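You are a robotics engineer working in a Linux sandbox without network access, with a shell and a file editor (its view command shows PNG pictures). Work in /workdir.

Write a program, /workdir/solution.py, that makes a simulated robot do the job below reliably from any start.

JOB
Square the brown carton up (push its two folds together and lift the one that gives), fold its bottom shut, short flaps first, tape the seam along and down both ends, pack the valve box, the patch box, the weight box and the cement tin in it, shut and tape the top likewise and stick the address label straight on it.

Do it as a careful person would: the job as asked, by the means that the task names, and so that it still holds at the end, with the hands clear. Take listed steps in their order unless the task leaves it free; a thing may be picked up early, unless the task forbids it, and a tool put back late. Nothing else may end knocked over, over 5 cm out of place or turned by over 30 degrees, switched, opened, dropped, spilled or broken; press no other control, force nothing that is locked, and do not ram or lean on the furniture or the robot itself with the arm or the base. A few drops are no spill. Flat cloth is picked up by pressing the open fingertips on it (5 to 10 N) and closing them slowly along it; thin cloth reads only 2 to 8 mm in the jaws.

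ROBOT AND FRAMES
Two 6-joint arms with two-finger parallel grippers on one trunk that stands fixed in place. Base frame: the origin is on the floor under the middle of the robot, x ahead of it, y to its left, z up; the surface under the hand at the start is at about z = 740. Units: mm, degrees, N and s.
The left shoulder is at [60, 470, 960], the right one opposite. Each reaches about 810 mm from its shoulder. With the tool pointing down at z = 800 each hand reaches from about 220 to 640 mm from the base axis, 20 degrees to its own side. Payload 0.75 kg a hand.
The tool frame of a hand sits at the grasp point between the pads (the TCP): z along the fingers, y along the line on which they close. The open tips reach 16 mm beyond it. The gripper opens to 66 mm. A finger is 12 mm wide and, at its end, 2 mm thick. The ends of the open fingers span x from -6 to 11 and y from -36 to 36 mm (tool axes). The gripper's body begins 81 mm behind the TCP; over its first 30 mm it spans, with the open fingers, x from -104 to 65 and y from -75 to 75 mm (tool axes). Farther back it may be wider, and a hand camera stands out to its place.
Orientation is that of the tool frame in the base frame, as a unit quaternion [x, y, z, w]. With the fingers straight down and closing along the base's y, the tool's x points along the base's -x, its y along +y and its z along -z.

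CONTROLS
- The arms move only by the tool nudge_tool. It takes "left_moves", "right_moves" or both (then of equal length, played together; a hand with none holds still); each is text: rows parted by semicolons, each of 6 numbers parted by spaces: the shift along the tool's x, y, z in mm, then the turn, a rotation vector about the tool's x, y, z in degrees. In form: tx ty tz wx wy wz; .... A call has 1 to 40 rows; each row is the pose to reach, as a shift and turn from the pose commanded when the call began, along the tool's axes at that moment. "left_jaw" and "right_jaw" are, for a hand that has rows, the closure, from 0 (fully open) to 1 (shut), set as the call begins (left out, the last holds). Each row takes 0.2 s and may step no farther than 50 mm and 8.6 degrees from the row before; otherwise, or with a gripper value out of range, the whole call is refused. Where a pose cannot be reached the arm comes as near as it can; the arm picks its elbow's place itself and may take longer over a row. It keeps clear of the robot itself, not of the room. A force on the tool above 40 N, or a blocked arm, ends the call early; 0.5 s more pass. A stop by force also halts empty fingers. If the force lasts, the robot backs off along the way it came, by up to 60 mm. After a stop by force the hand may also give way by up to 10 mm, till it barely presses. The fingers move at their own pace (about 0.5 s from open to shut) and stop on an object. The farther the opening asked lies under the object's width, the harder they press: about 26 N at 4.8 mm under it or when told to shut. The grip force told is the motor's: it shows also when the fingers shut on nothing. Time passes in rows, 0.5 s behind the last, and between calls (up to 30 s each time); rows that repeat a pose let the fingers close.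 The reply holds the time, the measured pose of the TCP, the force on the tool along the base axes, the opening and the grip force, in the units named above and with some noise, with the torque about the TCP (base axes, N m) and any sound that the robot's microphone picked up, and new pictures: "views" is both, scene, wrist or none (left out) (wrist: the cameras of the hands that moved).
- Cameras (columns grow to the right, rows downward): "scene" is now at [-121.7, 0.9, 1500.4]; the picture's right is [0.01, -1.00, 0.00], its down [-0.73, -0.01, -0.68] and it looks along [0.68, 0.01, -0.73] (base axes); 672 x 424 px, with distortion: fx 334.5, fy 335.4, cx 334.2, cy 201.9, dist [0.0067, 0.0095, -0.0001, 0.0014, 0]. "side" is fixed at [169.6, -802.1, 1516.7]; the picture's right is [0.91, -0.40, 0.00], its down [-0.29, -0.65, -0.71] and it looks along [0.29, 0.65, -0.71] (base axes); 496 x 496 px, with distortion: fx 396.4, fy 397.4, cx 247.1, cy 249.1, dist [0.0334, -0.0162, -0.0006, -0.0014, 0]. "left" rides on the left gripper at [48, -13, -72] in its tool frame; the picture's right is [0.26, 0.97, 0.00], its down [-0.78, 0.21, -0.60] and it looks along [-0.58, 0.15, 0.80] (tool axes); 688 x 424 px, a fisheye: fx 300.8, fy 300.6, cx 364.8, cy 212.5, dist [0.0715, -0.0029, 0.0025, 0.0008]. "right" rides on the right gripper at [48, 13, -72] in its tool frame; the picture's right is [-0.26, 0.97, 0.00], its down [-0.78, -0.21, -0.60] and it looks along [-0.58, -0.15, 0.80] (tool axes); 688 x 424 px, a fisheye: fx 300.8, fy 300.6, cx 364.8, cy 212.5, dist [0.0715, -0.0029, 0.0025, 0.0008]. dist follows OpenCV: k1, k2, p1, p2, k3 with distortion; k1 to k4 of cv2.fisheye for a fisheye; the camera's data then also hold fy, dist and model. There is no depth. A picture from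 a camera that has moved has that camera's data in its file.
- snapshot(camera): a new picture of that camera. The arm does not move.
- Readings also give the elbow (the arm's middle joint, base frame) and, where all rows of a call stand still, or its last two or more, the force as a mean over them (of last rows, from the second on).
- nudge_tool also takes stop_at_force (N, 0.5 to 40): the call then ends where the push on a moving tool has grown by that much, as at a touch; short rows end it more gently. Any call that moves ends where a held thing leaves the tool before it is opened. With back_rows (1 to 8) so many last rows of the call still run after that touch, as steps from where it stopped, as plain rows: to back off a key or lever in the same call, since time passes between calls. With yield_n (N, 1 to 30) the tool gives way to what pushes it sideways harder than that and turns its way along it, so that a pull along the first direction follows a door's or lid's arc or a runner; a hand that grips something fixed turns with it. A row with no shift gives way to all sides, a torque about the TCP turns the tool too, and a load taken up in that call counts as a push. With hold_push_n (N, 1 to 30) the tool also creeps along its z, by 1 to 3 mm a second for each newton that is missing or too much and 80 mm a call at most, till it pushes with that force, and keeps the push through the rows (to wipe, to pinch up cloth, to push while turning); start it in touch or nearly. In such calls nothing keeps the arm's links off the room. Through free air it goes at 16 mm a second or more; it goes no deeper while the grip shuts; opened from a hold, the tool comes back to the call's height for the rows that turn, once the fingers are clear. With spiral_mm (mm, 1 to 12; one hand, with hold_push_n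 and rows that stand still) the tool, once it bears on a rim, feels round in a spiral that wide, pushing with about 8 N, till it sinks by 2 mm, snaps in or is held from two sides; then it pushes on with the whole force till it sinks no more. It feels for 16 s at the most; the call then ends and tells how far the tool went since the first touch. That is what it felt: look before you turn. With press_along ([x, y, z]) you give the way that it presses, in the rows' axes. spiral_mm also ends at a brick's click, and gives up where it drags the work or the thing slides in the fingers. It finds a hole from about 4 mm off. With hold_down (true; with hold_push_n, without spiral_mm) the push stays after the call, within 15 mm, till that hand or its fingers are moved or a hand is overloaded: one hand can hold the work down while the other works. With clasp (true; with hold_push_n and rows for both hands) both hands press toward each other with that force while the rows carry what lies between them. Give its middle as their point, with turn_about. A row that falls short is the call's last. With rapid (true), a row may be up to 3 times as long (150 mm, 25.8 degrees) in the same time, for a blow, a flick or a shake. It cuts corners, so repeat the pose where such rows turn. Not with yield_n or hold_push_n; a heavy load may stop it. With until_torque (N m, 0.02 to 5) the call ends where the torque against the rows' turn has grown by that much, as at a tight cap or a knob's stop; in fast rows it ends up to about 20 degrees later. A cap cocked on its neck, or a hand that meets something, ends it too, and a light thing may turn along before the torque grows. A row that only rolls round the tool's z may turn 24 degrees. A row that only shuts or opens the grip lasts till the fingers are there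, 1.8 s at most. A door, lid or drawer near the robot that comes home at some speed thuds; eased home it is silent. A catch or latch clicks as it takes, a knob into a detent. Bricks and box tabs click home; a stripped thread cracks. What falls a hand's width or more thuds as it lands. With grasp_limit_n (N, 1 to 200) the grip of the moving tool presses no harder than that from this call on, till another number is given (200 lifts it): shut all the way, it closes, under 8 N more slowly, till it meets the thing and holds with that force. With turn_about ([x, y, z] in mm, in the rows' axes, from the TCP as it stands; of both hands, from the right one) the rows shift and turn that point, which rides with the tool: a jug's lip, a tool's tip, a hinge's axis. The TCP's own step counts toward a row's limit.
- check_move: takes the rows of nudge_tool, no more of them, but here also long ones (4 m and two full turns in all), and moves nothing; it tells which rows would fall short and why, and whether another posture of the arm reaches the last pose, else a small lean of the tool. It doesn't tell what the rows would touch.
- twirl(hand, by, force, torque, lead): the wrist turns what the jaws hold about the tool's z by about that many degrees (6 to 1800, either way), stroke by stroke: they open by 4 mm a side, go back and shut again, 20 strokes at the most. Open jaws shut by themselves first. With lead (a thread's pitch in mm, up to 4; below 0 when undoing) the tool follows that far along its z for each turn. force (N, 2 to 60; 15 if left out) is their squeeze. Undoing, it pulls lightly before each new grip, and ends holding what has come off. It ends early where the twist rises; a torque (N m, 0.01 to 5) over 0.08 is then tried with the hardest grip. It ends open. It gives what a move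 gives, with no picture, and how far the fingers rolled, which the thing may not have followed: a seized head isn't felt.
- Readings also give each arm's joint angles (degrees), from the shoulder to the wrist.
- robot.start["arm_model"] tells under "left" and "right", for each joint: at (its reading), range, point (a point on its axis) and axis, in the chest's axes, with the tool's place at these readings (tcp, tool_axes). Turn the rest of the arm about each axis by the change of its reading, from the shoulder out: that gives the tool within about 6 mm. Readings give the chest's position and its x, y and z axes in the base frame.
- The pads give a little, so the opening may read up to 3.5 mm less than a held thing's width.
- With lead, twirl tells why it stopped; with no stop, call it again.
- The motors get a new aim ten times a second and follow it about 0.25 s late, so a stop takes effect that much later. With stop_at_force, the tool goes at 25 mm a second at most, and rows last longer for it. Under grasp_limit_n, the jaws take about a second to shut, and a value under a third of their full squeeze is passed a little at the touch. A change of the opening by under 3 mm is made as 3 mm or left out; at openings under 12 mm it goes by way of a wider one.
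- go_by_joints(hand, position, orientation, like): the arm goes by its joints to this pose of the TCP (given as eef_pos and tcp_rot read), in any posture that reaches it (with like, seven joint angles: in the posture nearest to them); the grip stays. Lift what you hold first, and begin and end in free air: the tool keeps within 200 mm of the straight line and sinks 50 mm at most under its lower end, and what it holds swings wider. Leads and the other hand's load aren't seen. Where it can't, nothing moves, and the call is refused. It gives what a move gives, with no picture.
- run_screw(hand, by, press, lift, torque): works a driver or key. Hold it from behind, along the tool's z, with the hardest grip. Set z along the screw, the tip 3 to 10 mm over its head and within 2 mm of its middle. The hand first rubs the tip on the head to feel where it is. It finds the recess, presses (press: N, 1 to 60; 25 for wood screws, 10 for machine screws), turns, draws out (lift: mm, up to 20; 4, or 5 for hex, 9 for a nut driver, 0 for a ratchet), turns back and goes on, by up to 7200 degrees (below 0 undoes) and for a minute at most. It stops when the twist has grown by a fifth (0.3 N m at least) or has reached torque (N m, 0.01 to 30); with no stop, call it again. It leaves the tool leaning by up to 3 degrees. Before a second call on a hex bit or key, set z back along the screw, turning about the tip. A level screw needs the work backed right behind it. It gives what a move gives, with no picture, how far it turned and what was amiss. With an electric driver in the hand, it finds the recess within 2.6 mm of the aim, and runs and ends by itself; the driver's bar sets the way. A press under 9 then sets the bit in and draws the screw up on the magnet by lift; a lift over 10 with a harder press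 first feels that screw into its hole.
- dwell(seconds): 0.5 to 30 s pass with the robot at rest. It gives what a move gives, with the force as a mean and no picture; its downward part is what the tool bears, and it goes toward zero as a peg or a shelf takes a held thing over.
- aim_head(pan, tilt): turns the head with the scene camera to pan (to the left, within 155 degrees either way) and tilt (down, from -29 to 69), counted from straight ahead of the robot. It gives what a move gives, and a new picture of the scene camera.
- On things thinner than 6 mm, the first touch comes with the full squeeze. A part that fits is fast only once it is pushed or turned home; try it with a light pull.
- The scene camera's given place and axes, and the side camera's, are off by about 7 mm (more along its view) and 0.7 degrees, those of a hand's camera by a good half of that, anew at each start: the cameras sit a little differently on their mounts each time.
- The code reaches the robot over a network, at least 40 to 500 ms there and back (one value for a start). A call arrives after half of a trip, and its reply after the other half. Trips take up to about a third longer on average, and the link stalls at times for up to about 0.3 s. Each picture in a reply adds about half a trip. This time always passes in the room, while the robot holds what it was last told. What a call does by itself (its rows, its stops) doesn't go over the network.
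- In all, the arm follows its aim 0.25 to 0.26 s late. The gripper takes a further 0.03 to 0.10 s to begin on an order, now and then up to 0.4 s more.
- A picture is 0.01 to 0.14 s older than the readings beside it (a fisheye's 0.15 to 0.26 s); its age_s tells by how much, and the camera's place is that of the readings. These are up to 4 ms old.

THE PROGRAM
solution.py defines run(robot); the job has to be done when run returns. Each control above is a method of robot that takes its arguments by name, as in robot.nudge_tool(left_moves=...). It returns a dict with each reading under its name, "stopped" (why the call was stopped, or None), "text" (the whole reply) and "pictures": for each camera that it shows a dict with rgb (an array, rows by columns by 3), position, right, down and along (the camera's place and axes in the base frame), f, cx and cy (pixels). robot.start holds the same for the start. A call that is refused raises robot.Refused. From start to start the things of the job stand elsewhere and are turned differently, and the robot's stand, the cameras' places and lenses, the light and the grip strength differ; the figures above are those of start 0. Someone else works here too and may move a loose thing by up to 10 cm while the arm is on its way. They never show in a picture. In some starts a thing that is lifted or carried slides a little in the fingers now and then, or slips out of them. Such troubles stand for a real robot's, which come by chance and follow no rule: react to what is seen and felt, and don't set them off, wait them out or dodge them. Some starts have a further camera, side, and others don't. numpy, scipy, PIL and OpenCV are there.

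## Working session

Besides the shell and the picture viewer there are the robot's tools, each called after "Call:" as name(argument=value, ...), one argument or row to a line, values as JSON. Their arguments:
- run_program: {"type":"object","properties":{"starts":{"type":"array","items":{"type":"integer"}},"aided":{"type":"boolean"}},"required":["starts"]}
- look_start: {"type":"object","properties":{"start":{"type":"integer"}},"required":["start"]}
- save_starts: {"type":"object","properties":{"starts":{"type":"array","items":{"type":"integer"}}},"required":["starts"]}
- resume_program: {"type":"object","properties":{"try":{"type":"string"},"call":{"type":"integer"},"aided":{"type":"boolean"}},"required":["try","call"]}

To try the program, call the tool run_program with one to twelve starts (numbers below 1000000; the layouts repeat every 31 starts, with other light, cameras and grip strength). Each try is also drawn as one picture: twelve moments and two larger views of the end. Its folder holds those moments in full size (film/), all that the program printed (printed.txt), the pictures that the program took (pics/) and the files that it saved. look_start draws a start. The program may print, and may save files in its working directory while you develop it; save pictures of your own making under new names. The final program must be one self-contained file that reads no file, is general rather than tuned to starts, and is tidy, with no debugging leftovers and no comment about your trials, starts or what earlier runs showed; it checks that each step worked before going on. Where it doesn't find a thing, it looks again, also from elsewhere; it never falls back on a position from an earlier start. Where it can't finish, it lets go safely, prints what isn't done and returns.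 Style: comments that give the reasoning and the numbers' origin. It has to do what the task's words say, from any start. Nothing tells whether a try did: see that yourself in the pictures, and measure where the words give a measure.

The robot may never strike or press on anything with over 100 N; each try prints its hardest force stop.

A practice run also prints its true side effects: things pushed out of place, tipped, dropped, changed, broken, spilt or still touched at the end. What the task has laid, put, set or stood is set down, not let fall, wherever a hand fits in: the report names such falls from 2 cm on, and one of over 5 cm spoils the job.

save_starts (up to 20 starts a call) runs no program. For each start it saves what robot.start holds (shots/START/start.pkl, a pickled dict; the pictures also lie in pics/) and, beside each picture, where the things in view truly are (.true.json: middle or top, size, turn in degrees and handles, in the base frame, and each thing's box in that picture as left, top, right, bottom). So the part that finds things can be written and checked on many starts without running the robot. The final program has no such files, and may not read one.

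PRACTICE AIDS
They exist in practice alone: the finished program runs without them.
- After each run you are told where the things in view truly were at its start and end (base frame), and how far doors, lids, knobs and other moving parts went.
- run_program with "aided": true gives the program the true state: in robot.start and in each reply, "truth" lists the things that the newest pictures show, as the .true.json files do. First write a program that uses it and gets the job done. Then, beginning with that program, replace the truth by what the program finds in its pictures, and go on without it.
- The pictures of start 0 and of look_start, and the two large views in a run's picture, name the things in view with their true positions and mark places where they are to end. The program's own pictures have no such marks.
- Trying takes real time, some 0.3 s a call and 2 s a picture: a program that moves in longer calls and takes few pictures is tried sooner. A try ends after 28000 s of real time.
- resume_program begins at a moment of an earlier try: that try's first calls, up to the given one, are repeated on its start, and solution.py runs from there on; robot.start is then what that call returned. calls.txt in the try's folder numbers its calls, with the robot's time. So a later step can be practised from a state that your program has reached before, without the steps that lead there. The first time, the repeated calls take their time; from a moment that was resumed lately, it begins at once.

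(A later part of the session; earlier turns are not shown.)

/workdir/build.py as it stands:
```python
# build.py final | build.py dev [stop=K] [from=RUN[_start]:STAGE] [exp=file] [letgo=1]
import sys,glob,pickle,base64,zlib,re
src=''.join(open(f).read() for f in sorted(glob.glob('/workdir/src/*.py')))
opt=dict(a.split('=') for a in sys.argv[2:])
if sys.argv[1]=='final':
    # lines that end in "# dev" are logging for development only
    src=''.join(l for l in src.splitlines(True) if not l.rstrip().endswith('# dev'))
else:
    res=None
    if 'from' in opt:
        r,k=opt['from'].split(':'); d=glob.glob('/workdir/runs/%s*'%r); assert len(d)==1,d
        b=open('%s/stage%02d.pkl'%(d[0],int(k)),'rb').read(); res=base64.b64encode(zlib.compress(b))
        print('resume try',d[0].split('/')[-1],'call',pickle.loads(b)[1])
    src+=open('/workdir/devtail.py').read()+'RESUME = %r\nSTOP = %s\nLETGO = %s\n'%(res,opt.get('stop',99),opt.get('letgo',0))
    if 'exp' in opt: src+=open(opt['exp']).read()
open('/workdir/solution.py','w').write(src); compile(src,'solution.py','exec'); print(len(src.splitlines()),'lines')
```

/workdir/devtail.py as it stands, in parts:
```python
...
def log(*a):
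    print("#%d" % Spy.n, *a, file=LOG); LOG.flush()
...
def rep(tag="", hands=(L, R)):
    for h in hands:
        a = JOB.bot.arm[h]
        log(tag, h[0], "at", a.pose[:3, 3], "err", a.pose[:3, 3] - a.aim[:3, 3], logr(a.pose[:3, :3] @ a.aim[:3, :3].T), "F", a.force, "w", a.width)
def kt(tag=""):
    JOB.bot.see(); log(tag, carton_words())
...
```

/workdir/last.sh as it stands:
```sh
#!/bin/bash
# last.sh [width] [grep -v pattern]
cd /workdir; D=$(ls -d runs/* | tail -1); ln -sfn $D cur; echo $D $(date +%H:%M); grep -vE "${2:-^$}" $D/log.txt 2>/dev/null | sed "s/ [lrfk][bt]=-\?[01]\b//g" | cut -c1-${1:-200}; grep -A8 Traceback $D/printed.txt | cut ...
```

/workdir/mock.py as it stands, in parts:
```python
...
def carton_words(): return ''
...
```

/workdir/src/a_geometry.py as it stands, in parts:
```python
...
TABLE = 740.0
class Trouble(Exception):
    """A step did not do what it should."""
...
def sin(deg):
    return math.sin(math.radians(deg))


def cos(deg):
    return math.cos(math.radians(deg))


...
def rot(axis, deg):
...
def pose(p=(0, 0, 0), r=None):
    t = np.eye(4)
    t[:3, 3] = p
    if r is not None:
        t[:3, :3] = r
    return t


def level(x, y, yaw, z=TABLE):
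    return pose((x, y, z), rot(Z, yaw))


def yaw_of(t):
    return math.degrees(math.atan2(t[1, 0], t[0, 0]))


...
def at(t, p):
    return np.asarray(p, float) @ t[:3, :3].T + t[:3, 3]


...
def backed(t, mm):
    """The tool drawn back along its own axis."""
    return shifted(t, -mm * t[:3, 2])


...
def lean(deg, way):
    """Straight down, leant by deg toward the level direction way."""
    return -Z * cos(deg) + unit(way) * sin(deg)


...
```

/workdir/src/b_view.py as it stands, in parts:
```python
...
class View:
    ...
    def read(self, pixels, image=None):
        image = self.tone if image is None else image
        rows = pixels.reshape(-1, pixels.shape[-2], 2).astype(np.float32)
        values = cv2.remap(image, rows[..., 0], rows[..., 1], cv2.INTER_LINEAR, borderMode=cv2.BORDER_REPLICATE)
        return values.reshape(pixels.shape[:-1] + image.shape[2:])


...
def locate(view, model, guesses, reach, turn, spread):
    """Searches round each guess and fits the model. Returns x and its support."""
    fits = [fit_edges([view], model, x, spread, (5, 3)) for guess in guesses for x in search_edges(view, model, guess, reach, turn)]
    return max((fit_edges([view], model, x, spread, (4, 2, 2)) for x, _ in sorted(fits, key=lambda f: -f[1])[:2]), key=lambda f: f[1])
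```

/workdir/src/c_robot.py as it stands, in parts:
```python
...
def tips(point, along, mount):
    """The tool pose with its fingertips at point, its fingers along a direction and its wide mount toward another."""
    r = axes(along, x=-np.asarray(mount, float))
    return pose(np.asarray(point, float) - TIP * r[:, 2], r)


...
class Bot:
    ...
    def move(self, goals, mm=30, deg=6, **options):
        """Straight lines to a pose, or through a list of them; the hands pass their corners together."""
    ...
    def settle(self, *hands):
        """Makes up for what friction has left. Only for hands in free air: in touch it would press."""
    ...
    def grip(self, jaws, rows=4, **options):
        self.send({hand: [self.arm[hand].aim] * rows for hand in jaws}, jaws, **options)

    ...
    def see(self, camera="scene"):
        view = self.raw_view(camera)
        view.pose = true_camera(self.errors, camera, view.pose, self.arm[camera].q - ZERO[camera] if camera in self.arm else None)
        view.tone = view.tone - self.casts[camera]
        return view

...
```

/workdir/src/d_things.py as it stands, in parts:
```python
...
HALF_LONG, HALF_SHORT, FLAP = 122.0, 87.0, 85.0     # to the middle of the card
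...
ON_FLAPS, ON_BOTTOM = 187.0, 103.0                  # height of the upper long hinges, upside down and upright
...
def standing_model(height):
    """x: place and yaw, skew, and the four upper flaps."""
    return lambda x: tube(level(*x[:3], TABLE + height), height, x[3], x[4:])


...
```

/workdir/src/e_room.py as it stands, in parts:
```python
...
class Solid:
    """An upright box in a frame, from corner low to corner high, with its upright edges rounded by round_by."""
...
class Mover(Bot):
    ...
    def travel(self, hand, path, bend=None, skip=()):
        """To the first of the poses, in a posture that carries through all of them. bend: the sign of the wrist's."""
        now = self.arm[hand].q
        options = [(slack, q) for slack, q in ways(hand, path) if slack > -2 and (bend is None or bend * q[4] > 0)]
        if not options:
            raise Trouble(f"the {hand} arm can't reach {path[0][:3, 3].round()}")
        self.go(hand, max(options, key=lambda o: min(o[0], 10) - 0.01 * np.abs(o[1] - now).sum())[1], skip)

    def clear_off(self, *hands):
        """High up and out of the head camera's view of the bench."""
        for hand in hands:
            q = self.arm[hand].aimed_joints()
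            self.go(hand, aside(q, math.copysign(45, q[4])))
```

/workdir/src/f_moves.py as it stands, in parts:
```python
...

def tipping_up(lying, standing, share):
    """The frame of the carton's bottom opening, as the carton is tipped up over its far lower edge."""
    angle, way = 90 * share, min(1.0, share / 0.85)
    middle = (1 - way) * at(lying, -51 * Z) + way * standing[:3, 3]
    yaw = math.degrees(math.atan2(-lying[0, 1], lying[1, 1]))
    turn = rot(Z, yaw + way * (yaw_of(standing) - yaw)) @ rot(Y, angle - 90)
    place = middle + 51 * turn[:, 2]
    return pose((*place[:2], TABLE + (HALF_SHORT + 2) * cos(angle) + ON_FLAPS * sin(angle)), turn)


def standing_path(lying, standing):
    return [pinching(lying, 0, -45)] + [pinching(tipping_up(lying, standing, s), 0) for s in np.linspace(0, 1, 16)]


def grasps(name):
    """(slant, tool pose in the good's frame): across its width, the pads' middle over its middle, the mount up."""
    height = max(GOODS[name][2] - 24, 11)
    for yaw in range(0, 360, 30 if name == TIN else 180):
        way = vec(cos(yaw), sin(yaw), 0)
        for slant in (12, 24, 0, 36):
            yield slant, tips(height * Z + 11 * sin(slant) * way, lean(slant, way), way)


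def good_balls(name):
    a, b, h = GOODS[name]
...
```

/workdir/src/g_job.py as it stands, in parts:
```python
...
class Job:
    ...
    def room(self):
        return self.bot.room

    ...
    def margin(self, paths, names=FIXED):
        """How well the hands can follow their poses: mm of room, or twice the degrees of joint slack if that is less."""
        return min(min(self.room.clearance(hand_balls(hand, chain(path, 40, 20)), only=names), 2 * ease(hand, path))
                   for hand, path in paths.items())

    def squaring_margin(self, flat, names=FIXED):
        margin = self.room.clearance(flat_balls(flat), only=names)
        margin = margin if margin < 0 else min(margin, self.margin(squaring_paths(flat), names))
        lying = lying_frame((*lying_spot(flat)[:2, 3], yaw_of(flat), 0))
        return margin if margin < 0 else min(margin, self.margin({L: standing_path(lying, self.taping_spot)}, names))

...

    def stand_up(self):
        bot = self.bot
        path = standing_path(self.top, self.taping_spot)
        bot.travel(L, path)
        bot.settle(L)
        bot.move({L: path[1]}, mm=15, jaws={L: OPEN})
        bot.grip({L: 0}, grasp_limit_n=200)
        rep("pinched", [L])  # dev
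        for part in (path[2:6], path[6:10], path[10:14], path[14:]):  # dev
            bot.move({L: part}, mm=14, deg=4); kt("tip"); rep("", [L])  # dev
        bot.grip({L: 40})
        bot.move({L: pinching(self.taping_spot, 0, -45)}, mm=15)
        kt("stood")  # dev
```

```bash
cd /workdir && python3 - <<'E'
f='src/f_moves.py'; s=open(f).read()
a=s.index("def tipping_up"); b=s.index("def grasps")
s=s[:a]+'''def standing_path(lying, standing):
    """The right hand takes the upper long flap's edge and tips the carton up over its far lower edge, then turns it.
    At first it points a little down, to stay over the robot's own stand."""
    yaw, path = math.degrees(math.atan2(-lying[0, 1], lying[1, 1])), []
    for share in np.linspace(0, 1, 21):
        angle, way = 90 * min(1, share / 0.75), max(0, share - 0.4) / 0.6
        turn = rot(Z, yaw + way * (yaw_of(standing) - yaw)) @ rot(Y, angle - 90)
        place = (1 - way) * at(lying, -51 * Z) + way * standing[:3, 3] + 51 * turn[:, 2]
        top = pose((*place[:2], TABLE + (HALF_SHORT + 2) * cos(angle) + ON_FLAPS * sin(angle)), turn)
        path.append(top @ tips((HALF_SHORT, 0, FLAP - 24), lean(max(0, 10 - angle), -X), Y))
    return [backed(path[0], 55)] + path


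'''+s[b:]
open(f,'w').write(s)
f='src/g_job.py'; s=open(f).read()
s=s.replace("self.margin({L: standing_path(","self.margin({R: standing_path(")
a=s.index("    def stand_up")
s=s[:a]+'''    def stand_up(self):
        bot = self.bot
        path = standing_path(self.top, self.taping_spot)
        bot.grip({R: 44}, 1)
        bot.travel(R, path)
        bot.settle(R)
        bot.move({R: path[1]}, mm=15)
        bot.grip({R: 0})
        rep("pinched", [R])  # dev
        bot.move({R: path[2:]}, mm=12, deg=4, rest=2)
        kt("up"); rep("", [R])  # dev
        bot.grip({R: 30})
        bot.move({R: backed(path[-1], 60)}, mm=15)
        self.note_standing(self.taping_spot, FLAP)
        bot.clear_off(R)
        self.see_standing((0, 0, 0, 0), (40, 40), 12)

    def note_standing(self, top, above):
        self.top = top
        self.room.solids["carton"] = [Solid(top, (-95, -130, TABLE - top[2, 3]), (95, 130, above))]

    def see_standing(self, flaps, reach=(18, 18), turn=6):
        """Finds the standing carton again. Returns the angles of its upper flaps."""
        guess = (*self.top[:2, 3], yaw_of(self.top), 0, *flaps)
        x, support = locate(self.bot.see(), standing_model(self.top[2, 3] - TABLE), [guess], reach, turn, (8, 8, 3, 3, 8, 8, 8, 8))
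        log("standing", x, "%.2f" % support, carton_words())  # dev
        if support < 0.35:
            raise Trouble("the carton isn't seen standing")
        self.note_standing(level(*x[:3], self.top[2, 3]), FLAP * cos(np.abs(x[4:]).min()))
        return x[4:]
'''
open(f,'w').write(s)
E
python3 build.py dev from=074:4
```

```text
resume try 074_start0 call 104
1658 lines
```

Call:
resume_program(
  try="074_start0",
  call=104,
  aided=true,
)

```text
start 0: the program ran to its end; ended at 230 s after 12 calls; force stops 0; side effects: none; picture: runs/075_start0/film.png
truly, at the start (base frame, mm): brown carton middle [440.0, -215.0, 742.0], turned -90.0 degrees; valve box middle [290.0, -31.0, 761.0], turned -102.0 degrees; brown carton inside top [395.0, -215.0, 828.0], turned -90.0 degrees; patch box middle [338.0, 147.0, 756.0], turned -21.0 degrees; weight box middle [435.0, 77.0, 757.0], turned 72.0 degrees; cement tin middle [445.0, 0.0, 766.0], turned -90.0 degrees; address label middle [555.0, 30.0, 815.0], turned -90.0 degrees; brown carton back wall middle [440.0, -385.0, 752.0], turned to 178.0 degrees (shut 90.0, open 0.0); brown carton back top flap middle [534.0, -385.0, 752.0], turned to 0.0 degrees (shut 90.0, open 0.0); brown carton right wall middle [440.0, -420.0, 745.0], turned to 2.0 degrees (shut 90.0, open 0.0); brown carton right top flap middle [530.0, -420.0, 745.0], turned to -0.0 degrees (shut 90.0, open 0.0); brown carton back bottom flap middle [346.0, -385.0, 752.0], turned to 0.0 degrees (shut 90.0, open 0.0); brown carton front top flap middle [534.0, -215.0, 742.0], turned to 0.0 degrees (shut 90.0, open 0.0); brown carton right bottom flap middle [350.0, -420.0, 745.0], turned to -0.0 degrees (shut 90.0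, open 0.0); brown carton left wall middle [440.0, -180.0, 749.0], turned to 2.0 degrees (shut 90.0, open 0.0); brown carton left top flap middle [530.0, -180.0, 749.0], turned to 0.0 degrees (shut 90.0, open 0.0)
truly, at the end (base frame, mm): brown carton middle [305.0, -243.0, 876.0], turned -55.0 degrees; valve box middle [287.0, 257.0, 761.0], turned -89.0 degrees; brown carton inside top [376.0, -193.0, 921.0], turned -55.0 degrees; patch box middle [338.0, 147.0, 756.0], turned -21.0 degrees; weight box middle [435.0, 77.0, 757.0], turned 72.0 degrees; cement tin middle [513.0, 143.0, 766.0], turned -91.0 degrees; address label middle [555.0, 30.0, 815.0], turned -90.0 degrees; brown carton right bottom flap middle [443.0, -288.0, 966.0], turned to 0.0 degrees (shut 90.0, open 0.0); brown carton front bottom flap middle [305.0, -243.0, 970.0], turned to 0.0 degrees (shut 90.0, open 0.0); brown carton right wall middle [443.0, -288.0, 876.0], turned to 93.5 degrees (shut 90.0, open 0.0); brown carton back bottom flap middle [440.0, -134.0, 970.0], turned to 0.3 degrees (shut 90.0, open 0.0); brown carton back wall middle [441.0, -134.0, 876.0], turned to 86.5 degrees (shut 90.0, open 0.0); brown carton left bottom flap middle [303.0, -89.0, 966.0], turned to -0.0 degrees (shut 90.0, open 0.0); brown carton right top flap middle [443.0, -288.0, 787.0], turned to -0.1 degrees (shut 90.0, open 0.0)
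truly, parts that move: brown carton back wall turns from 90 (shut) to 0 (open) degrees: 178 at the start, 45.7 to 178 on the way, 86.5 at the end; brown carton back top flap turns from 90 (shut) to 0 (open) degrees: 0 at the start, 0 to 0.5 on the way, 0.5 at the end; brown carton right wall turns from 90 (shut) to 0 (open) degrees: 2 at the start, 2 to 134.3 on the way, 93.5 at the end; brown carton right top flap turns from 90 (shut) to 0 (open) degrees: -0 at the start, -0.1 to -0 on the way, -0.1 at the end; brown carton back bottom flap turns from 90 (shut) to 0 (open) degrees: 0 at the start, 0 to 0.3 on the way, 0.3 at the end; brown carton front top flap turns from 90 (shut) to 0 (open) degrees: 0 at the start, 0 to 0.1 on the way, 0.1 at the end; brown carton right bottom flap turns from 90 (shut) to 0 (open) degrees: -0 at the start, -0 to -0 on the way, 0 at the end; brown carton left wall turns from 90 (shut) to 0 (open) degrees: 2 at the start, 2 to 134.3 on the way, 93.5 at the end
```

```bash
cd /workdir && ./last.sh 200
```

```text
runs/075_start0 03:15
#109 pinched r at [ 245.7 -244.3  917.4] err [ 0.4 -1.6 -1.3] [-0.4 -0.2  0.2] F [-2.5  1.9  5.9] w 4.2
#112 up K [ 373.  -188.4  876.2] yaw 35.1 l_z 0.00 h_z -1.00 th 94
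#112  r at [ 448.1 -141.9 1007.5] err [ 1.8 -1.8  3.5] [ 0.   0.1 -0.2] F [-12.6 -13.9  -5.1] w 2.5
#116 standing [ 377.9 -193.1   34.6    3.     0.6   -0.7   -0.5    0.8] 0.56 K [ 373.  -188.5  876.1] yaw 35.2 l_z -0.00 h_z -1.00 th 94
#116 === done 4 stand_up cpu 0 t None
```

```bash
cd /workdir
for f in exp9.py exp22.py exp25.py exp26.py exp27.py; do echo "== $f"; cut -c1-230 $f; done; for r in 063 064 065; do echo "== $r"; tail -3 runs/${r}_*/calls.txt; done; cut -c1-200 runs/065_*/log.txt
```

```text
== exp9.py
def run(robot):
    b = Bot(robot, **RES)
    K = kt(b)
    l = K[:3, 0]
    def at_(a, r=60, gap=3.5):
        return {R: tipat(flap_tip(K, -X, -1, a, r, gap), lean(45, l), l), L: tipat(flap_tip(K, X, -1, a, r, gap), lean(45, -l), -l)}
    def arc(angles, *more):
        ts = [at_(a) for a in angles] + list(more)
        return b.send({h: b.line(b.cmd[h], ts[0][h]) + [t[h] for t in ts[1:]] for h in (L, R)})
    arc(np.arange(0, 41, 10))
    for hold in (0.5, 0.5, 0.5, 10, 30, 30):
        arc(np.arange(50, 131, 8)); b.call("dwell", seconds=hold); kt(b, "held %g" % hold)
        arc(np.arange(120, 39, -8)); kt(b, "released")
    for k in range(2):
        b.call("dwell", seconds=15); kt(b, "later")
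== exp22.py
def run(robot):
    b = Bot(robot, **RES)
    W = top_frame(kt(b))
    G = gun_frame(dict(centre=[493, -432, 769], yaw=31)); g = G @ pose((-194, 34, -9), axes(lean(49, X), -Y))
    b.move({R: shifted(b.cmd[R], vec(-70, -60, 60))})
    b.goto({R: shifted(g, vec(-30, -40, 260))})
    b.move({R: shifted(g, 50 * Z)})
    b.move({R: shifted(g, 0 * Z)}, mm=6)
    b.jaw(R, 50); b.move({R: shifted(g, 120 * Z)})
    b.goto({R: look(R, at(W, (-90, -240, 50)), at(W, (0, -122, -100)), -Z)}, views="wrist", right_jaw=0)
== exp25.py
def run(robot):
    b = Bot(robot, **RES)
    W = top_frame(kt(b)); H = pose((-197, 30, -13.3), axes(lean(48, X), -Y))
    off = np.zeros(3)
    P = lambda s, z, beta: W @ gun_at(vec(0, s, z) + off, beta, Y) @ H
    def rep(tag):
        g = inv(W) @ b.pose[R] @ inv(H)
        state(b); K, _ = truth_carton(b.T); H2 = gun_in_hand(b, -1)
        log("#%d %s roller" % (b.n, tag), g[:3, 3], b.o["right_grip_width"], "true", (inv(top_frame(K)) @ b.pose[R] @ inv(H2))[:3, 3], "K", K[:3, 3], "off", off)
    def go(s, z, beta, **kw):
        b.move({R: P(s, z, beta)}, **kw)
        off[0] += 0.8 * (0 - (inv(W) @ b.pose[R] @ inv(H))[0, 3])
    off[0] = -5
    go(-55, -2, 80, mm=5); rep("top")
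    b.move({L: shifted(b.cmd[L], 70 * Z)}, mm=15); rep("left up")
    side = lambda z: W @ tipat((62, 60, z), lean(48, vec(-1, -1, 0)), vec(1, 1, 0))
    b.move({L: shifted(b.cmd[L], at(W, (40, 100, 30)) - W[:3, 3])}, left_jaw=1)
    b.goto({L: side(50)}); b.move({L: side(15)}); b.move({L: side(-35)}, mm=8); b.rep("side", [L]); rep("side")
    for s, beta in ((-20, 75), (20, 68), (60, 60)):
        go(s, -2, beta, mm=10, deg=2)
    rep("top")
    go(95, -4, 52, mm=8, deg=2); go(122, -6, 45, mm=8, deg=2); rep("end")
    go(155, 4, 35, mm=6, deg=2); rep("off")
    go(150, -25, 28, mm=6, deg=2); rep("down")
    for s in (125, 112, 100):
        go(s, -25, 28, mm=4); rep("press")
    b.call("snapshot", camera="left")
    b.move({R: P(140, -45, 40)}, mm=6, deg=3); rep("off")
    b.move({R: P(140, -50, 58)}, mm=6, deg=3); rep("tilt")
    b.move({R: P(190, -40, 58)}, mm=6, deg=3); rep("away")
    b.call("snapshot", camera="side")
== exp26.py
def run(robot):
    b = Bot(robot, **RES)
    W = top_frame(kt(b)); H = pose((-199, 30, -14.3), axes(lean(45.6, X), -Y))
    off = np.zeros(3)
    P = lambda s, z, beta: W @ gun_at(vec(0, s, z) + off, beta, Y) @ H
    def rep(tag):
        g = inv(W) @ b.pose[R] @ inv(H)
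        state(b); K, _ = truth_carton(b.T); H2 = gun_in_hand(b, -1)
        log("#%d %s roller" % (b.n, tag), g[:3, 3], b.o["right_grip_width"], "true", (inv(top_frame(K)) @ b.pose[R] @ inv(H2))[:3, 3], "K", K[:3, 3], "off", off)
    def go(s, z, beta, **kw):
        b.move({R: P(s, z, beta)}, **kw)
        off[0] += 0.5 * (0 - (inv(W) @ b.pose[R] @ inv(H))[0, 3])
    off[0] = -8
    for s, beta in ((-20, 75), (20, 68), (60, 60)):
        go(s, -2, beta, mm=10, deg=2)
    rep("top")
    go(95, -4, 52, mm=8, deg=2); rep("top"); go(130, -6, 40, mm=8, deg=2); rep("end")
    go(138, 15, 30, mm=6, deg=2); rep("off")
    go(132, 14, 20, mm=6, deg=2); rep("down")
    go(105, 14, 20, mm=4); rep("press")
    go(105, -12, 20, mm=4); rep("press")
    b.move({R: P(130, -15, 40)}, mm=6, deg=3); rep("off")
    b.move({R: P(130, -20, 58)}, mm=6, deg=3); rep("tilt")
    b.move({R: P(180, -20, 58)}, mm=6, deg=3); rep("away")
    b.call("snapshot", camera="side")
== exp27.py
def run(robot):
    b = Bot(robot, **RES)
    W = top_frame(kt(b))
    b.move({R: shifted(b.cmd[R], vec(0, 0, 110))}); b.move({R: shifted(b.cmd[R], vec(0, -300, 60))})
    b.move({L: shifted(b.cmd[L], 90 * Z)}, mm=15)
    b.goto({L: look(L, at(W, (30, 230, 130)), at(W, (0, 90, 0)), -Z)}, views="both", left_jaw=0)
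    b.goto({L: look(L, at(W, (0, 150, 170)), at(W, (0, 20, 0)), -Z)}, views="wrist")
== 063
250 380.6 s nudge_tool
251 380.7 s snapshot
252 380.9 s snapshot
== 064
249 379.9 s nudge_tool
250 380.0 s snapshot
251 380.2 s snapshot
== 065
254 386.7 s nudge_tool
255 392.8 s nudge_tool
256 396.4 s nudge_tool
    #251  K [ 424.8 -190.3  876.2] l [-6.  8.  0.] h [  0.   0. -10.] th 89 lb=90 rb=90 fb=90 kb=90 lt=0 kt=0
  #252 ['heard: snap']
```

```bash
cd /workdir && cut -c1-230 exp24.py; for r in 061 062 063 064; do echo "== $r"; sed -n '/^def run/,$p' runs/${r}_*/solution.py | md5sum;  cut -c1-170 runs/${r}_*/log.txt | grep -v " K \[.*l \["; done; sed -n '/^def run/,$p' runs/061_*/solution.py | cut -c1-200
```

```text
def run(robot):
    b = Bot(robot, **RES)
    W = top_frame(kt(b)); H = pose((-197, 30, -13.3), axes(lean(48, X), -Y))
    P = lambda s, z, beta: W @ gun_at((3, s, z), beta, Y) @ H
    def rep(tag):
        g = inv(W) @ b.pose[R] @ inv(H)
        state(b); K, _ = truth_carton(b.T); H2 = gun_in_hand(b, -1)
        log("#%d %s roller" % (b.n, tag), g[:3, 3], b.o["right_grip_width"], "true", (inv(top_frame(K)) @ b.pose[R] @ inv(H2))[:3, 3], "K", K[:3, 3])
    b.move({L: shifted(b.cmd[L], -15 * Z)}, mm=5); b.rep("", [L])
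    b.move({R: P(-170, -30, 120)}); b.move({R: P(-170, -12, 135)}); b.move({R: P(-105, -12, 135)}, mm=5); rep("in")
    b.move({R: P(-105, 20, 135)}, mm=5); rep("up")
    b.move({R: P(-145, 20, 130)}, mm=8); b.move({R: P(-140, 38, 115)}, mm=8); b.move({R: P(-112, 35, 85)}, mm=8); rep("over")
    b.move({R: P(-112, -4, 85)}, mm=5); rep("top")
    b.move({R: P(-60, -2, 80)}, mm=8); rep("top")
    assert b.o["right_grip_width"] < 24
    side = lambda z: W @ tipat((62, 60, z), lean(48, vec(-1, -1, 0)), vec(1, 1, 0))
    b.move({L: shifted(b.cmd[L], at(W, (0, 80, 90)) - W[:3, 3])}, left_jaw=1)
    b.move({L: shifted(b.cmd[L], at(W, (40, 70, 10)) - W[:3, 3])})
    enter(b, L, [side(50), side(-35)]); b.move({L: side(15)}); b.move({L: side(-35)}, mm=8); b.rep("side", [L])
    b.move({R: P(40, -2, 65)}, mm=10, deg=2); rep("top")
    b.move({R: P(122, -6, 45)}, mm=8, deg=2); rep("end")
    b.move({R: P(155, 4, 35)}, mm=6, deg=2); rep("off")
    b.move({R: P(150, -25, 28)}, mm=6, deg=2); rep("down")
    for s in (125, 112, 100):
        b.move({R: P(s, -25, 28)}, mm=4); rep("press")
    b.call("snapshot", camera="left")
    b.move({R: P(140, -45, 40)}, mm=6, deg=3); rep("off")
    b.move({R: P(140, -50, 58)}, mm=6, deg=3); rep("tilt")
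    b.move({R: P(190, -40, 58)}, mm=6, deg=3); rep("away")
    b.move({R: P(200, 50, 58)}, mm=10, deg=3); rep("away"); b.call("snapshot", camera="side")
== 061
bbbc677b876efaf13d6fa592bc1d3e5f  -
#203  l at [ 411.1 -171.3  942.8] err [ 3.6 -4.6 42.1] [-3.7 -2.3 -0.4] F [2.2, -9.8, 16.9] w 65.7 0.0
  #206 ['heard: rip']
   gun phi 48.8 slip 7.2 tcp in gun [-196.1   30.5  -13. ] tilt 91
#207 in roller [  -0.6 -120.3  -26. ] 23.8 true [   2.2 -137.   -43.7] K [ 425.2 -190.   876.1]
  #208 ['heard: rip']
   gun phi 49.0 slip 6.8 tcp in gun [-197.    29.5  -13.8] tilt 91
#209 up roller [   1.1 -118.    12.5] 23.4 true [   3.9 -136.6   -3. ] K [ 425.2 -190.   876.1]
  #211 ['heard: rip, rip']
   gun phi 48.7 slip 5.6 tcp in gun [-198.7   30.9  -13.8] tilt 89
#212 top roller [  -3.2 -119.1  -10.2] 23.1 true [  -1.2 -137.9  -12. ] K [ 425.2 -190.   876.1]
   gun phi 46.6 slip 13.5 tcp in gun [-198.8   29.6  -13.4] tilt 77
#214 top roller [ -1.4 -85.4  -4.2] 27.4 true [  -5.1 -132.5    4.3] K [ 425.2 -190.   876.1]
   enter left [ 46.1  54.9  27.8  39.   68.2 -57.1] [ 46.1  55.4  43.2  44.6  56.3 -69. ]
#219 side l at [446.7 -98.6 949.8] err [ 6.6 -5.6 47. ] [-4.6 -2.1  1. ] F [16.0, -15.0, 24.1] w 0.0 17.2
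  #220 ['heard: snap']
   gun phi 18.8 slip -1.9 tcp in gun [-210.9   29.1  -18.7] tilt 60
#221 top roller [-1.2 43.8 -7.4] 19.1 true [-106.7  -20.8   12. ] K [ 376.  -124.5  876.1]
   gun phi 17.8 slip -1.2 tcp in gun [-210.9   29.5  -18.9] tilt 64
#223 end roller [ -2.  123.5 -12.5] 19.1 true [-114.1   63.6    4.4] K [ 379.3 -122.5  876.1]
   gun phi 17.7 slip -1.6 tcp in gun [-211.8   28.8  -18.6] tilt 68
#225 off roller [ -0.8 158.3  -3.5] 19.1 true [-112.9  101.3    7.7] K [ 379.5 -122.5  876.1]
   gun phi 10.3 slip -0.9 tcp in gun [-212.3   29.5  -17.4] tilt 68
#227 down roller [ -2.2 152.5 -33.2] 19.1 true [-135.   110.1  -15.2] K [ 379.5 -122.5  876.1]
   gun phi 3.4 slip -1.1 tcp in gun [-212.2   30.6  -16.1] tilt 69
#229 press roller [ -0.3 127.9 -35.4] 19.1 true [-149.5  102.7  -11.5] K [ 379.5 -122.5  876.1]
   gun phi 3.9 slip -1.1 tcp in gun [-212.6   31.   -16.5] tilt 69
#231 press roller [  0.1 115.5 -34.2] 19.1 true [-148.7   88.8  -10.6] K [ 379.5 -122.5  876.1]
   gun phi 4.6 slip -1.5 tcp in gun [-212.    30.4  -16.4] tilt 69
#233 press roller [ -0.2 103.  -34.6] 19.1 true [-146.8   75.   -12.4] K [ 379.5 -122.5  876.1]
   gun phi 5.0 slip -0.6 tcp in gun [-211.8   29.2  -17.3] tilt 61
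#236 off roller [ -1.2 140.  -51.5] 19.1 true [-147.8  102.2  -15.2] K [ 379.5 -121.5  876.1]
   gun phi 8.4 slip -1.0 tcp in gun [-211.8   28.9  -17.8] tilt 53
#238 tilt roller [ -2.  144.1 -59.6] 19.1 true [-140.9   91.3  -20.1] K [ 380.2 -121.4  876.1]
   gun phi 13.8 slip -0.7 tcp in gun [-211.1   28.7  -18.3] tilt 57
#240 away roller [ -1.5 193.7 -46.5] 19.1 true [-125.7  132.3  -17.6] K [ 380.2 -121.4  876.1]
   gun phi 41.2 slip -3.6 tcp in gun [-208.4   28.7  -25.2] tilt 81
#242 away roller [ -1.8 204.1  43.3] 19.1 true [-42.5 130.5  33.9] K [ 380.5 -121.5  876.1]
== 062
e001313c6194683053bbecec143cac7a  -
#203  l at [ 411.1 -171.3  942.8] err [ 3.6 -4.6 42.1] [-3.7 -2.3 -0.4] F [2.2, -9.8, 16.9] w 65.7 0.0
  #206 ['heard: rip']
   gun phi 48.3 slip 6.6 tcp in gun [-196.    29.7  -13.8] tilt 91
#207 in roller [  -1.2 -119.9  -25.4] 23.8 true [  -0.6 -136.1  -42.1] K [ 425.2 -190.   876.1]
  #208 ['heard: rip, rip']
   gun phi 48.3 slip 8.2 tcp in gun [-195.8   28.7  -13.8] tilt 92
#209 up roller [  -1.3 -116.7    5.2] 23.8 true [  -0.8 -137.7  -15.5] K [ 425.2 -190.   876.1]
   gun phi 47.5 slip 1.1 tcp in gun [-200.4   30.   -14.6] tilt 88
#213 over roller [  -0.5 -110.5   28.2] 21.8 true [  -3.6 -114.7   24.8] K [ 425.2 -190.   876.1]
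  #214 ['heard: rip']
   gun phi 44.7 slip -0.3 tcp in gun [-198.6   29.1  -13.7] tilt 89
#215 top roller [   9.8 -111.7   14.6] 21.8 true [  -2.1 -111.8   13.8] K [ 425.2 -190.   876.1]
  #216 ['heard: rip']
   gun phi 44.8 slip -0.1 tcp in gun [-198.1   30.   -13.9] tilt 89
#217 top roller [  7.5 -65.9  14.2] 21.8 true [ -4.2 -65.5  13.7] K [ 425.2 -190.   876.1]
  #218 ['heard: rip']
   enter left [ 46.1  54.9  27.8  39.   68.2 -57.1] [ 46.1  55.4  43.2  44.6  56.3 -69. ]
#222 side l at [445.  -99.8 949.3] err [ 4.9 -6.8 46.5] [-4.7 -1.9  0.7] F [18.1, -19.2, 25.3] w 0.0 17.4
  #223 ['heard: rip']
   gun phi 39.7 slip 7.6 tcp in gun [-195.3   31.3  -13.1] tilt 81
#224 top roller [ 4.2 33.9  2.2] 23.4 true [-21.4 -40.8  16. ] K [ 392.6 -148.5  876.1]
  #225 ['heard: snap']
   gun phi 34.1 slip 7.0 tcp in gun [-195.3   30.7  -11.7] tilt 74
#226 end roller [  0.5 119.5  -6.8] 23.4 true [-45.8  54.3  16. ] K [ 392.6 -148.5  876.1]
   gun phi 33.6 slip 4.0 tcp in gun [-197.    30.9  -12.2] tilt 78
#228 off roller [  0.4 154.6   1.7] 22.4 true [-49.9  98.8  17.1] K [ 392.6 -148.5  876.1]
   gun phi 29.7 slip 9.8 tcp in gun [-195.9   31.8  -12. ] tilt 74
#230 down roller [  2.4 145.3 -18.9] 24.1 true [-59.2  86.4  16.7] K [ 392.6 -148.5  876.1]
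   gun phi 26.6 slip 9.8 tcp in gun [-196.3   31.5  -10.8] tilt 72
#232 press roller [  2.3 122.9 -22.5] 24.1 true [-67.7  66.8  15.1] K [ 392.6 -148.5  876.1]
   gun phi 25.5 slip 9.8 tcp in gun [-195.7   31.6  -10.9] tilt 70
#234 press roller [  2.5 109.9 -23.1] 24.1 true [-70.3  55.2  15.4] K [ 392.6 -148.5  876.1]
   gun phi 25.6 slip 9.7 tcp in gun [-195.6   31.    -9.9] tilt 70
#236 press roller [  1.4  98.7 -23.3] 24.1 true [-69.7  43.9  15.3] K [ 392.6 -148.5  876.1]
   gun phi 19.4 slip 13.6 tcp in gun [-194.8   31.7  -11. ] tilt 63
#239 off roller [  0.4 134.5 -40.4] 25.1 true [-90.1  72.3  15.6] K [ 392.6 -148.5  876.1]
   gun phi 13.1 slip 13.4 tcp in gun [-193.2   30.4  -11.3] tilt 55
#241 tilt roller [  3.4 137.1 -44.9] 25.1 true [-96.6  64.3  16.7] K [ 385.6 -153.5  876.1]
   gun phi 16.9 slip -1.6 tcp in gun [-195.7   28.2  -13.9] tilt 58
#243 away roller [ -1.6 193.7 -47.8] 20.8 true [-108.7  159.3  -16.4] K [ 394.8 -146.7  876.1]
   gun phi 17.0 slip -1.4 tcp in gun [-196.6   27.3  -14.7] tilt 58
#245 away roller [ -1.4 205.7  42.9] 20.8 true [-109.7  169.8   74.5] K [ 394.8 -146.7  876.1]
== 063
c2a619caaf22f52a396af4b23cb5e74a  -
   gun phi 45.7 slip 0.4 tcp in gun [-199.1   30.7  -14.2] tilt 90
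#220 top roller [  1.1 -61.2  14.6] 21.8 true [ -7.6 -62.6  12.9] K [ 424.9 -190.   876.1] off [-5.9  0.   0. ]
   gun phi 45.6 slip 0.6 tcp in gun [-200.   30.  -14.] tilt 90
#222 left up roller [  1.3 -59.9  15.4] 21.8 true [ -7.5 -62.4  12.9] K [ 424.9 -190.2  876.1] off [-5.9  0.   0. ]
#226 side l at [ 443.8 -100.4  949.4] err [ 3.8 -7.4 46.6] [-4.8 -1.8  0.7] F [17.6, -17.2, 24.1] w 0.0 17.5
   gun phi 45.6 slip 0.7 tcp in gun [-200.    30.4  -14.6] tilt 90
#227 side roller [  0.4 -58.8  15.5] 21.8 true [ -8.9 -61.1  12.8] K [ 424.8 -190.3  876.2] off [-5.9  0.   0. ]
  #228 ['heard: rip']
  #229 ['heard: rip']
  #230 ['heard: rip']
   gun phi 44.9 slip 6.8 tcp in gun [-197.8   32.5  -14.7] tilt 87
#231 top roller [-2.9 52.2  4.7] 23.4 true [-14.3  32.9  13.9] K [ 424.8 -190.3  876.2] off [-2.3  0.   0. ]
  #233 ['heard: snap']
   gun phi 45.0 slip 6.7 tcp in gun [-198.3   31.9  -14.8] tilt 86
#234 end roller [ -1.3 116.6  -0.1] 23.4 true [-12.2  99.7  13.7] K [ 424.8 -190.3  876.2] off [-1.  0.  0.]
   gun phi 45.3 slip -4.5 tcp in gun [-199.5   29.7  -16.3] tilt 89
#236 off roller [ -4.  159.5  -5. ] 22.8 true [-15.7 169.8 -16.5] K [ 424.8 -190.3  876.2] off [2.2 0.  0. ]
   gun phi 45.6 slip -4.6 tcp in gun [-199.7   30.3  -15.8] tilt 89
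#238 down roller [ -2.6 152.4 -34.2] 22.8 true [-12.7 161.6 -47.8] K [ 424.8 -190.3  876.2] off [4.4 0.  0. ]
   gun phi 45.1 slip -4.7 tcp in gun [-200.4   30.2  -15.2] tilt 89
#240 press roller [  1.5 128.7 -38.2] 22.8 true [ -9.6 137.5 -52.2] K [ 424.8 -190.3  876.2] off [3.2 0.  0. ]
   gun phi 45.1 slip -7.3 tcp in gun [-199.8   29.5  -16.3] tilt 91
#242 press roller [ -0.1 120.8 -39.5] 23.4 true [-12.3 136.2 -59.1] K [ 424.8 -190.3  876.2] off [3.2 0.  0. ]
   gun phi 40.0 slip -9.7 tcp in gun [-200.2   31.3  -15.5] tilt 93
#244 press roller [ -0.1 114.1 -40.3] 24.4 true [-27.9 139.3 -65.9] K [ 424.8 -190.3  876.2] off [3.3 0.  0. ]
   gun phi 41.1 slip -7.4 tcp in gun [-200.    30.9  -15.9] tilt 90
#247 off roller [ -0.7 142.9 -57.1] 23.4 true [-25.8 164.8 -73. ] K [ 424.8 -190.3  876.2] off [3.3 0.  0. ]
   gun phi 41.8 slip -6.7 tcp in gun [-200.6   30.3  -16. ] tilt 87
#249 tilt roller [ -1.7 143.9 -60.7] 23.1 true [-24.7 166.2 -69.1] K [ 424.8 -190.3  876.2] off [3.3 0.  0. ]
   gun phi 46.0 slip -5.4 tcp in gun [-199.6   29.7  -18.1] tilt 90
#251 away roller [ -3.1 192.9 -47.8] 22.4 true [-13.8 209.5 -55.7] K [ 424.8 -190.3  876.2] off [3.3 0.  0. ]
== 064
a796f02cbf49b80509569ddae83f04a5  -
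  #229 ['heard: rip']
  #230 ['heard: rip']
  #231 ['heard: rip']
   gun phi 42.8 slip 6.8 tcp in gun [-197.5   33.   -14.4] tilt 87
#232 top roller [-4.3 53.7  3.3] 23.4 true [-14.   35.9  14. ] K [ 424.8 -190.3  876.2] off [-2.7  0.   0. ]
  #233 ['heard: snap, rip']
   gun phi 43.0 slip 7.5 tcp in gun [-198.6   31.9  -14.3] tilt 86
#234 top roller [-2.2 89.2  0.5] 23.4 true [-11.   69.6  14.9] K [ 424.8 -190.3  876.2] off [-1.6  0.   0. ]
  #235 ['heard: rip']
   gun phi 42.9 slip 6.9 tcp in gun [-197.5   32.1  -14. ] tilt 86
#236 end roller [ -3.5 126.   -2.8] 23.4 true [-12.2 112.2  14.1] K [ 424.8 -190.3  876.2] off [0.1 0.  0. ]
   gun phi 43.4 slip -2.0 tcp in gun [-199.2   29.9  -15.1] tilt 89
#238 off roller [ -4.8 142.1   5.3] 22.1 true [-13.2 147.2   0.3] K [ 424.8 -190.3  876.2] off [2.5 0.  0. ]
   gun phi 43.1 slip -2.3 tcp in gun [-198.4   30.7  -15. ] tilt 90
#240 down roller [ -2.  135.1   4.7] 22.1 true [-11.3 141.   -2.4] K [ 424.8 -190.3  876.2] off [3.5 0.  0. ]
  #241 ['heard: rip']
   gun phi 38.1 slip -9.0 tcp in gun [-198.9   31.7  -15.8] tilt 94
#242 press roller [  1.9 116.3  -2.5] 24.1 true [-24.2 138.8 -28.6] K [ 424.8 -190.3  876.2] off [2.5 0.  0. ]
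   gun phi 37.1 slip -9.7 tcp in gun [-198.9   32.   -15.2] tilt 95
#244 press roller [  0.4 114.4 -24.1] 24.4 true [-28.2 139.2 -52. ] K [ 424.8 -190.3  876.2] off [2.3 0.  0. ]
   gun phi 37.6 slip -8.8 tcp in gun [-199.1   30.1  -15.6] tilt 90
#246 off roller [ -3.1 132.3 -27.7] 23.8 true [-31.2 160.3 -43.1] K [ 424.8 -190.3  876.2] off [2.3 0.  0. ]
   gun phi 46.1 slip -5.7 tcp in gun [-199.6   29.9  -17.2] tilt 92
#248 tilt roller [ -1.7 133.6 -29.8] 22.8 true [ -2.7 152.  -37.4] K [ 424.8 -190.3  876.2] off [2.3 0.  0. ]
   gun phi 46.7 slip -5.5 tcp in gun [-198.9   29.6  -16.3] tilt 92
#250 away roller [ -3.3 184.9 -27.8] 22.8 true [ -1.5 202.8 -34.5] K [ 424.8 -190.3  876.2] off [2.3 0.  0. ]
def run(robot):
    b = Bot(robot, **RES)
    W = top_frame(kt(b)); H = pose((-197, 30, -13.3), axes(lean(48, X), -Y))
    P = lambda s, z, beta: W @ gun_at((3, s, z), beta, Y) @ H
    def rep(tag):
        g = inv(W) @ b.pose[R] @ inv(H)
        state(b); K, _ = truth_carton(b.T); H2 = gun_in_hand(b, -1)
        log("#%d %s roller" % (b.n, tag), g[:3, 3], b.o["right_grip_width"], "true", (inv(top_frame(K)) @ b.pose[R] @ inv(H2))[:3, 3], "K", K[:3, 3])
    b.move({L: shifted(b.cmd[L], -15 * Z)}, mm=5); b.rep("", [L])
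    b.move({R: P(-170, -30, 120)}); b.move({R: P(-170, -12, 135)}); b.move({R: P(-105, -12, 135)}, mm=5); rep("in")
    b.move({R: P(-112, 22, 125)}, mm=5); rep("up")
    b.move({R: P(-112, 20, 100)}, mm=5, deg=3); b.move({R: P(-105, -2, 85)}, mm=5, deg=3); rep("top")
    b.move({R: P(-60, -2, 80)}, mm=8); rep("top")
    side = lambda z: W @ tipat((62, 60, z), lean(48, vec(-1, -1, 0)), vec(1, 1, 0))
    b.move({L: shifted(b.cmd[L], at(W, (0, 80, 90)) - W[:3, 3])}, left_jaw=1)
    b.move({L: shifted(b.cmd[L], at(W, (40, 70, 10)) - W[:3, 3])})
    enter(b, L, [side(50), side(-35)]); b.move({L: side(15)}); b.move({L: side(-35)}, mm=8); b.rep("side", [L])
    b.move({R: P(40, -2, 65)}, mm=10, deg=2); rep("top")
    b.move({R: P(122, -6, 45)}, mm=8, deg=2); rep("end")
    b.move({R: P(155, 4, 35)}, mm=6, deg=2); rep("off")
    b.move({R: P(150, -25, 28)}, mm=6, deg=2); rep("down")
    for s in (125, 112, 100):
        b.move({R: P(s, -25, 28)}, mm=4); rep("press")
    b.call("snapshot", camera="left")
    b.move({R: P(140, -45, 40)}, mm=6, deg=3); rep("off")
    b.move({R: P(140, -50, 58)}, mm=6, deg=3); rep("tilt")
    b.move({R: P(190, -40, 58)}, mm=6, deg=3); rep("away")
    b.move({R: P(200, 50, 58)}, mm=10, deg=3); rep("away"); b.call("snapshot", camera="side")
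```

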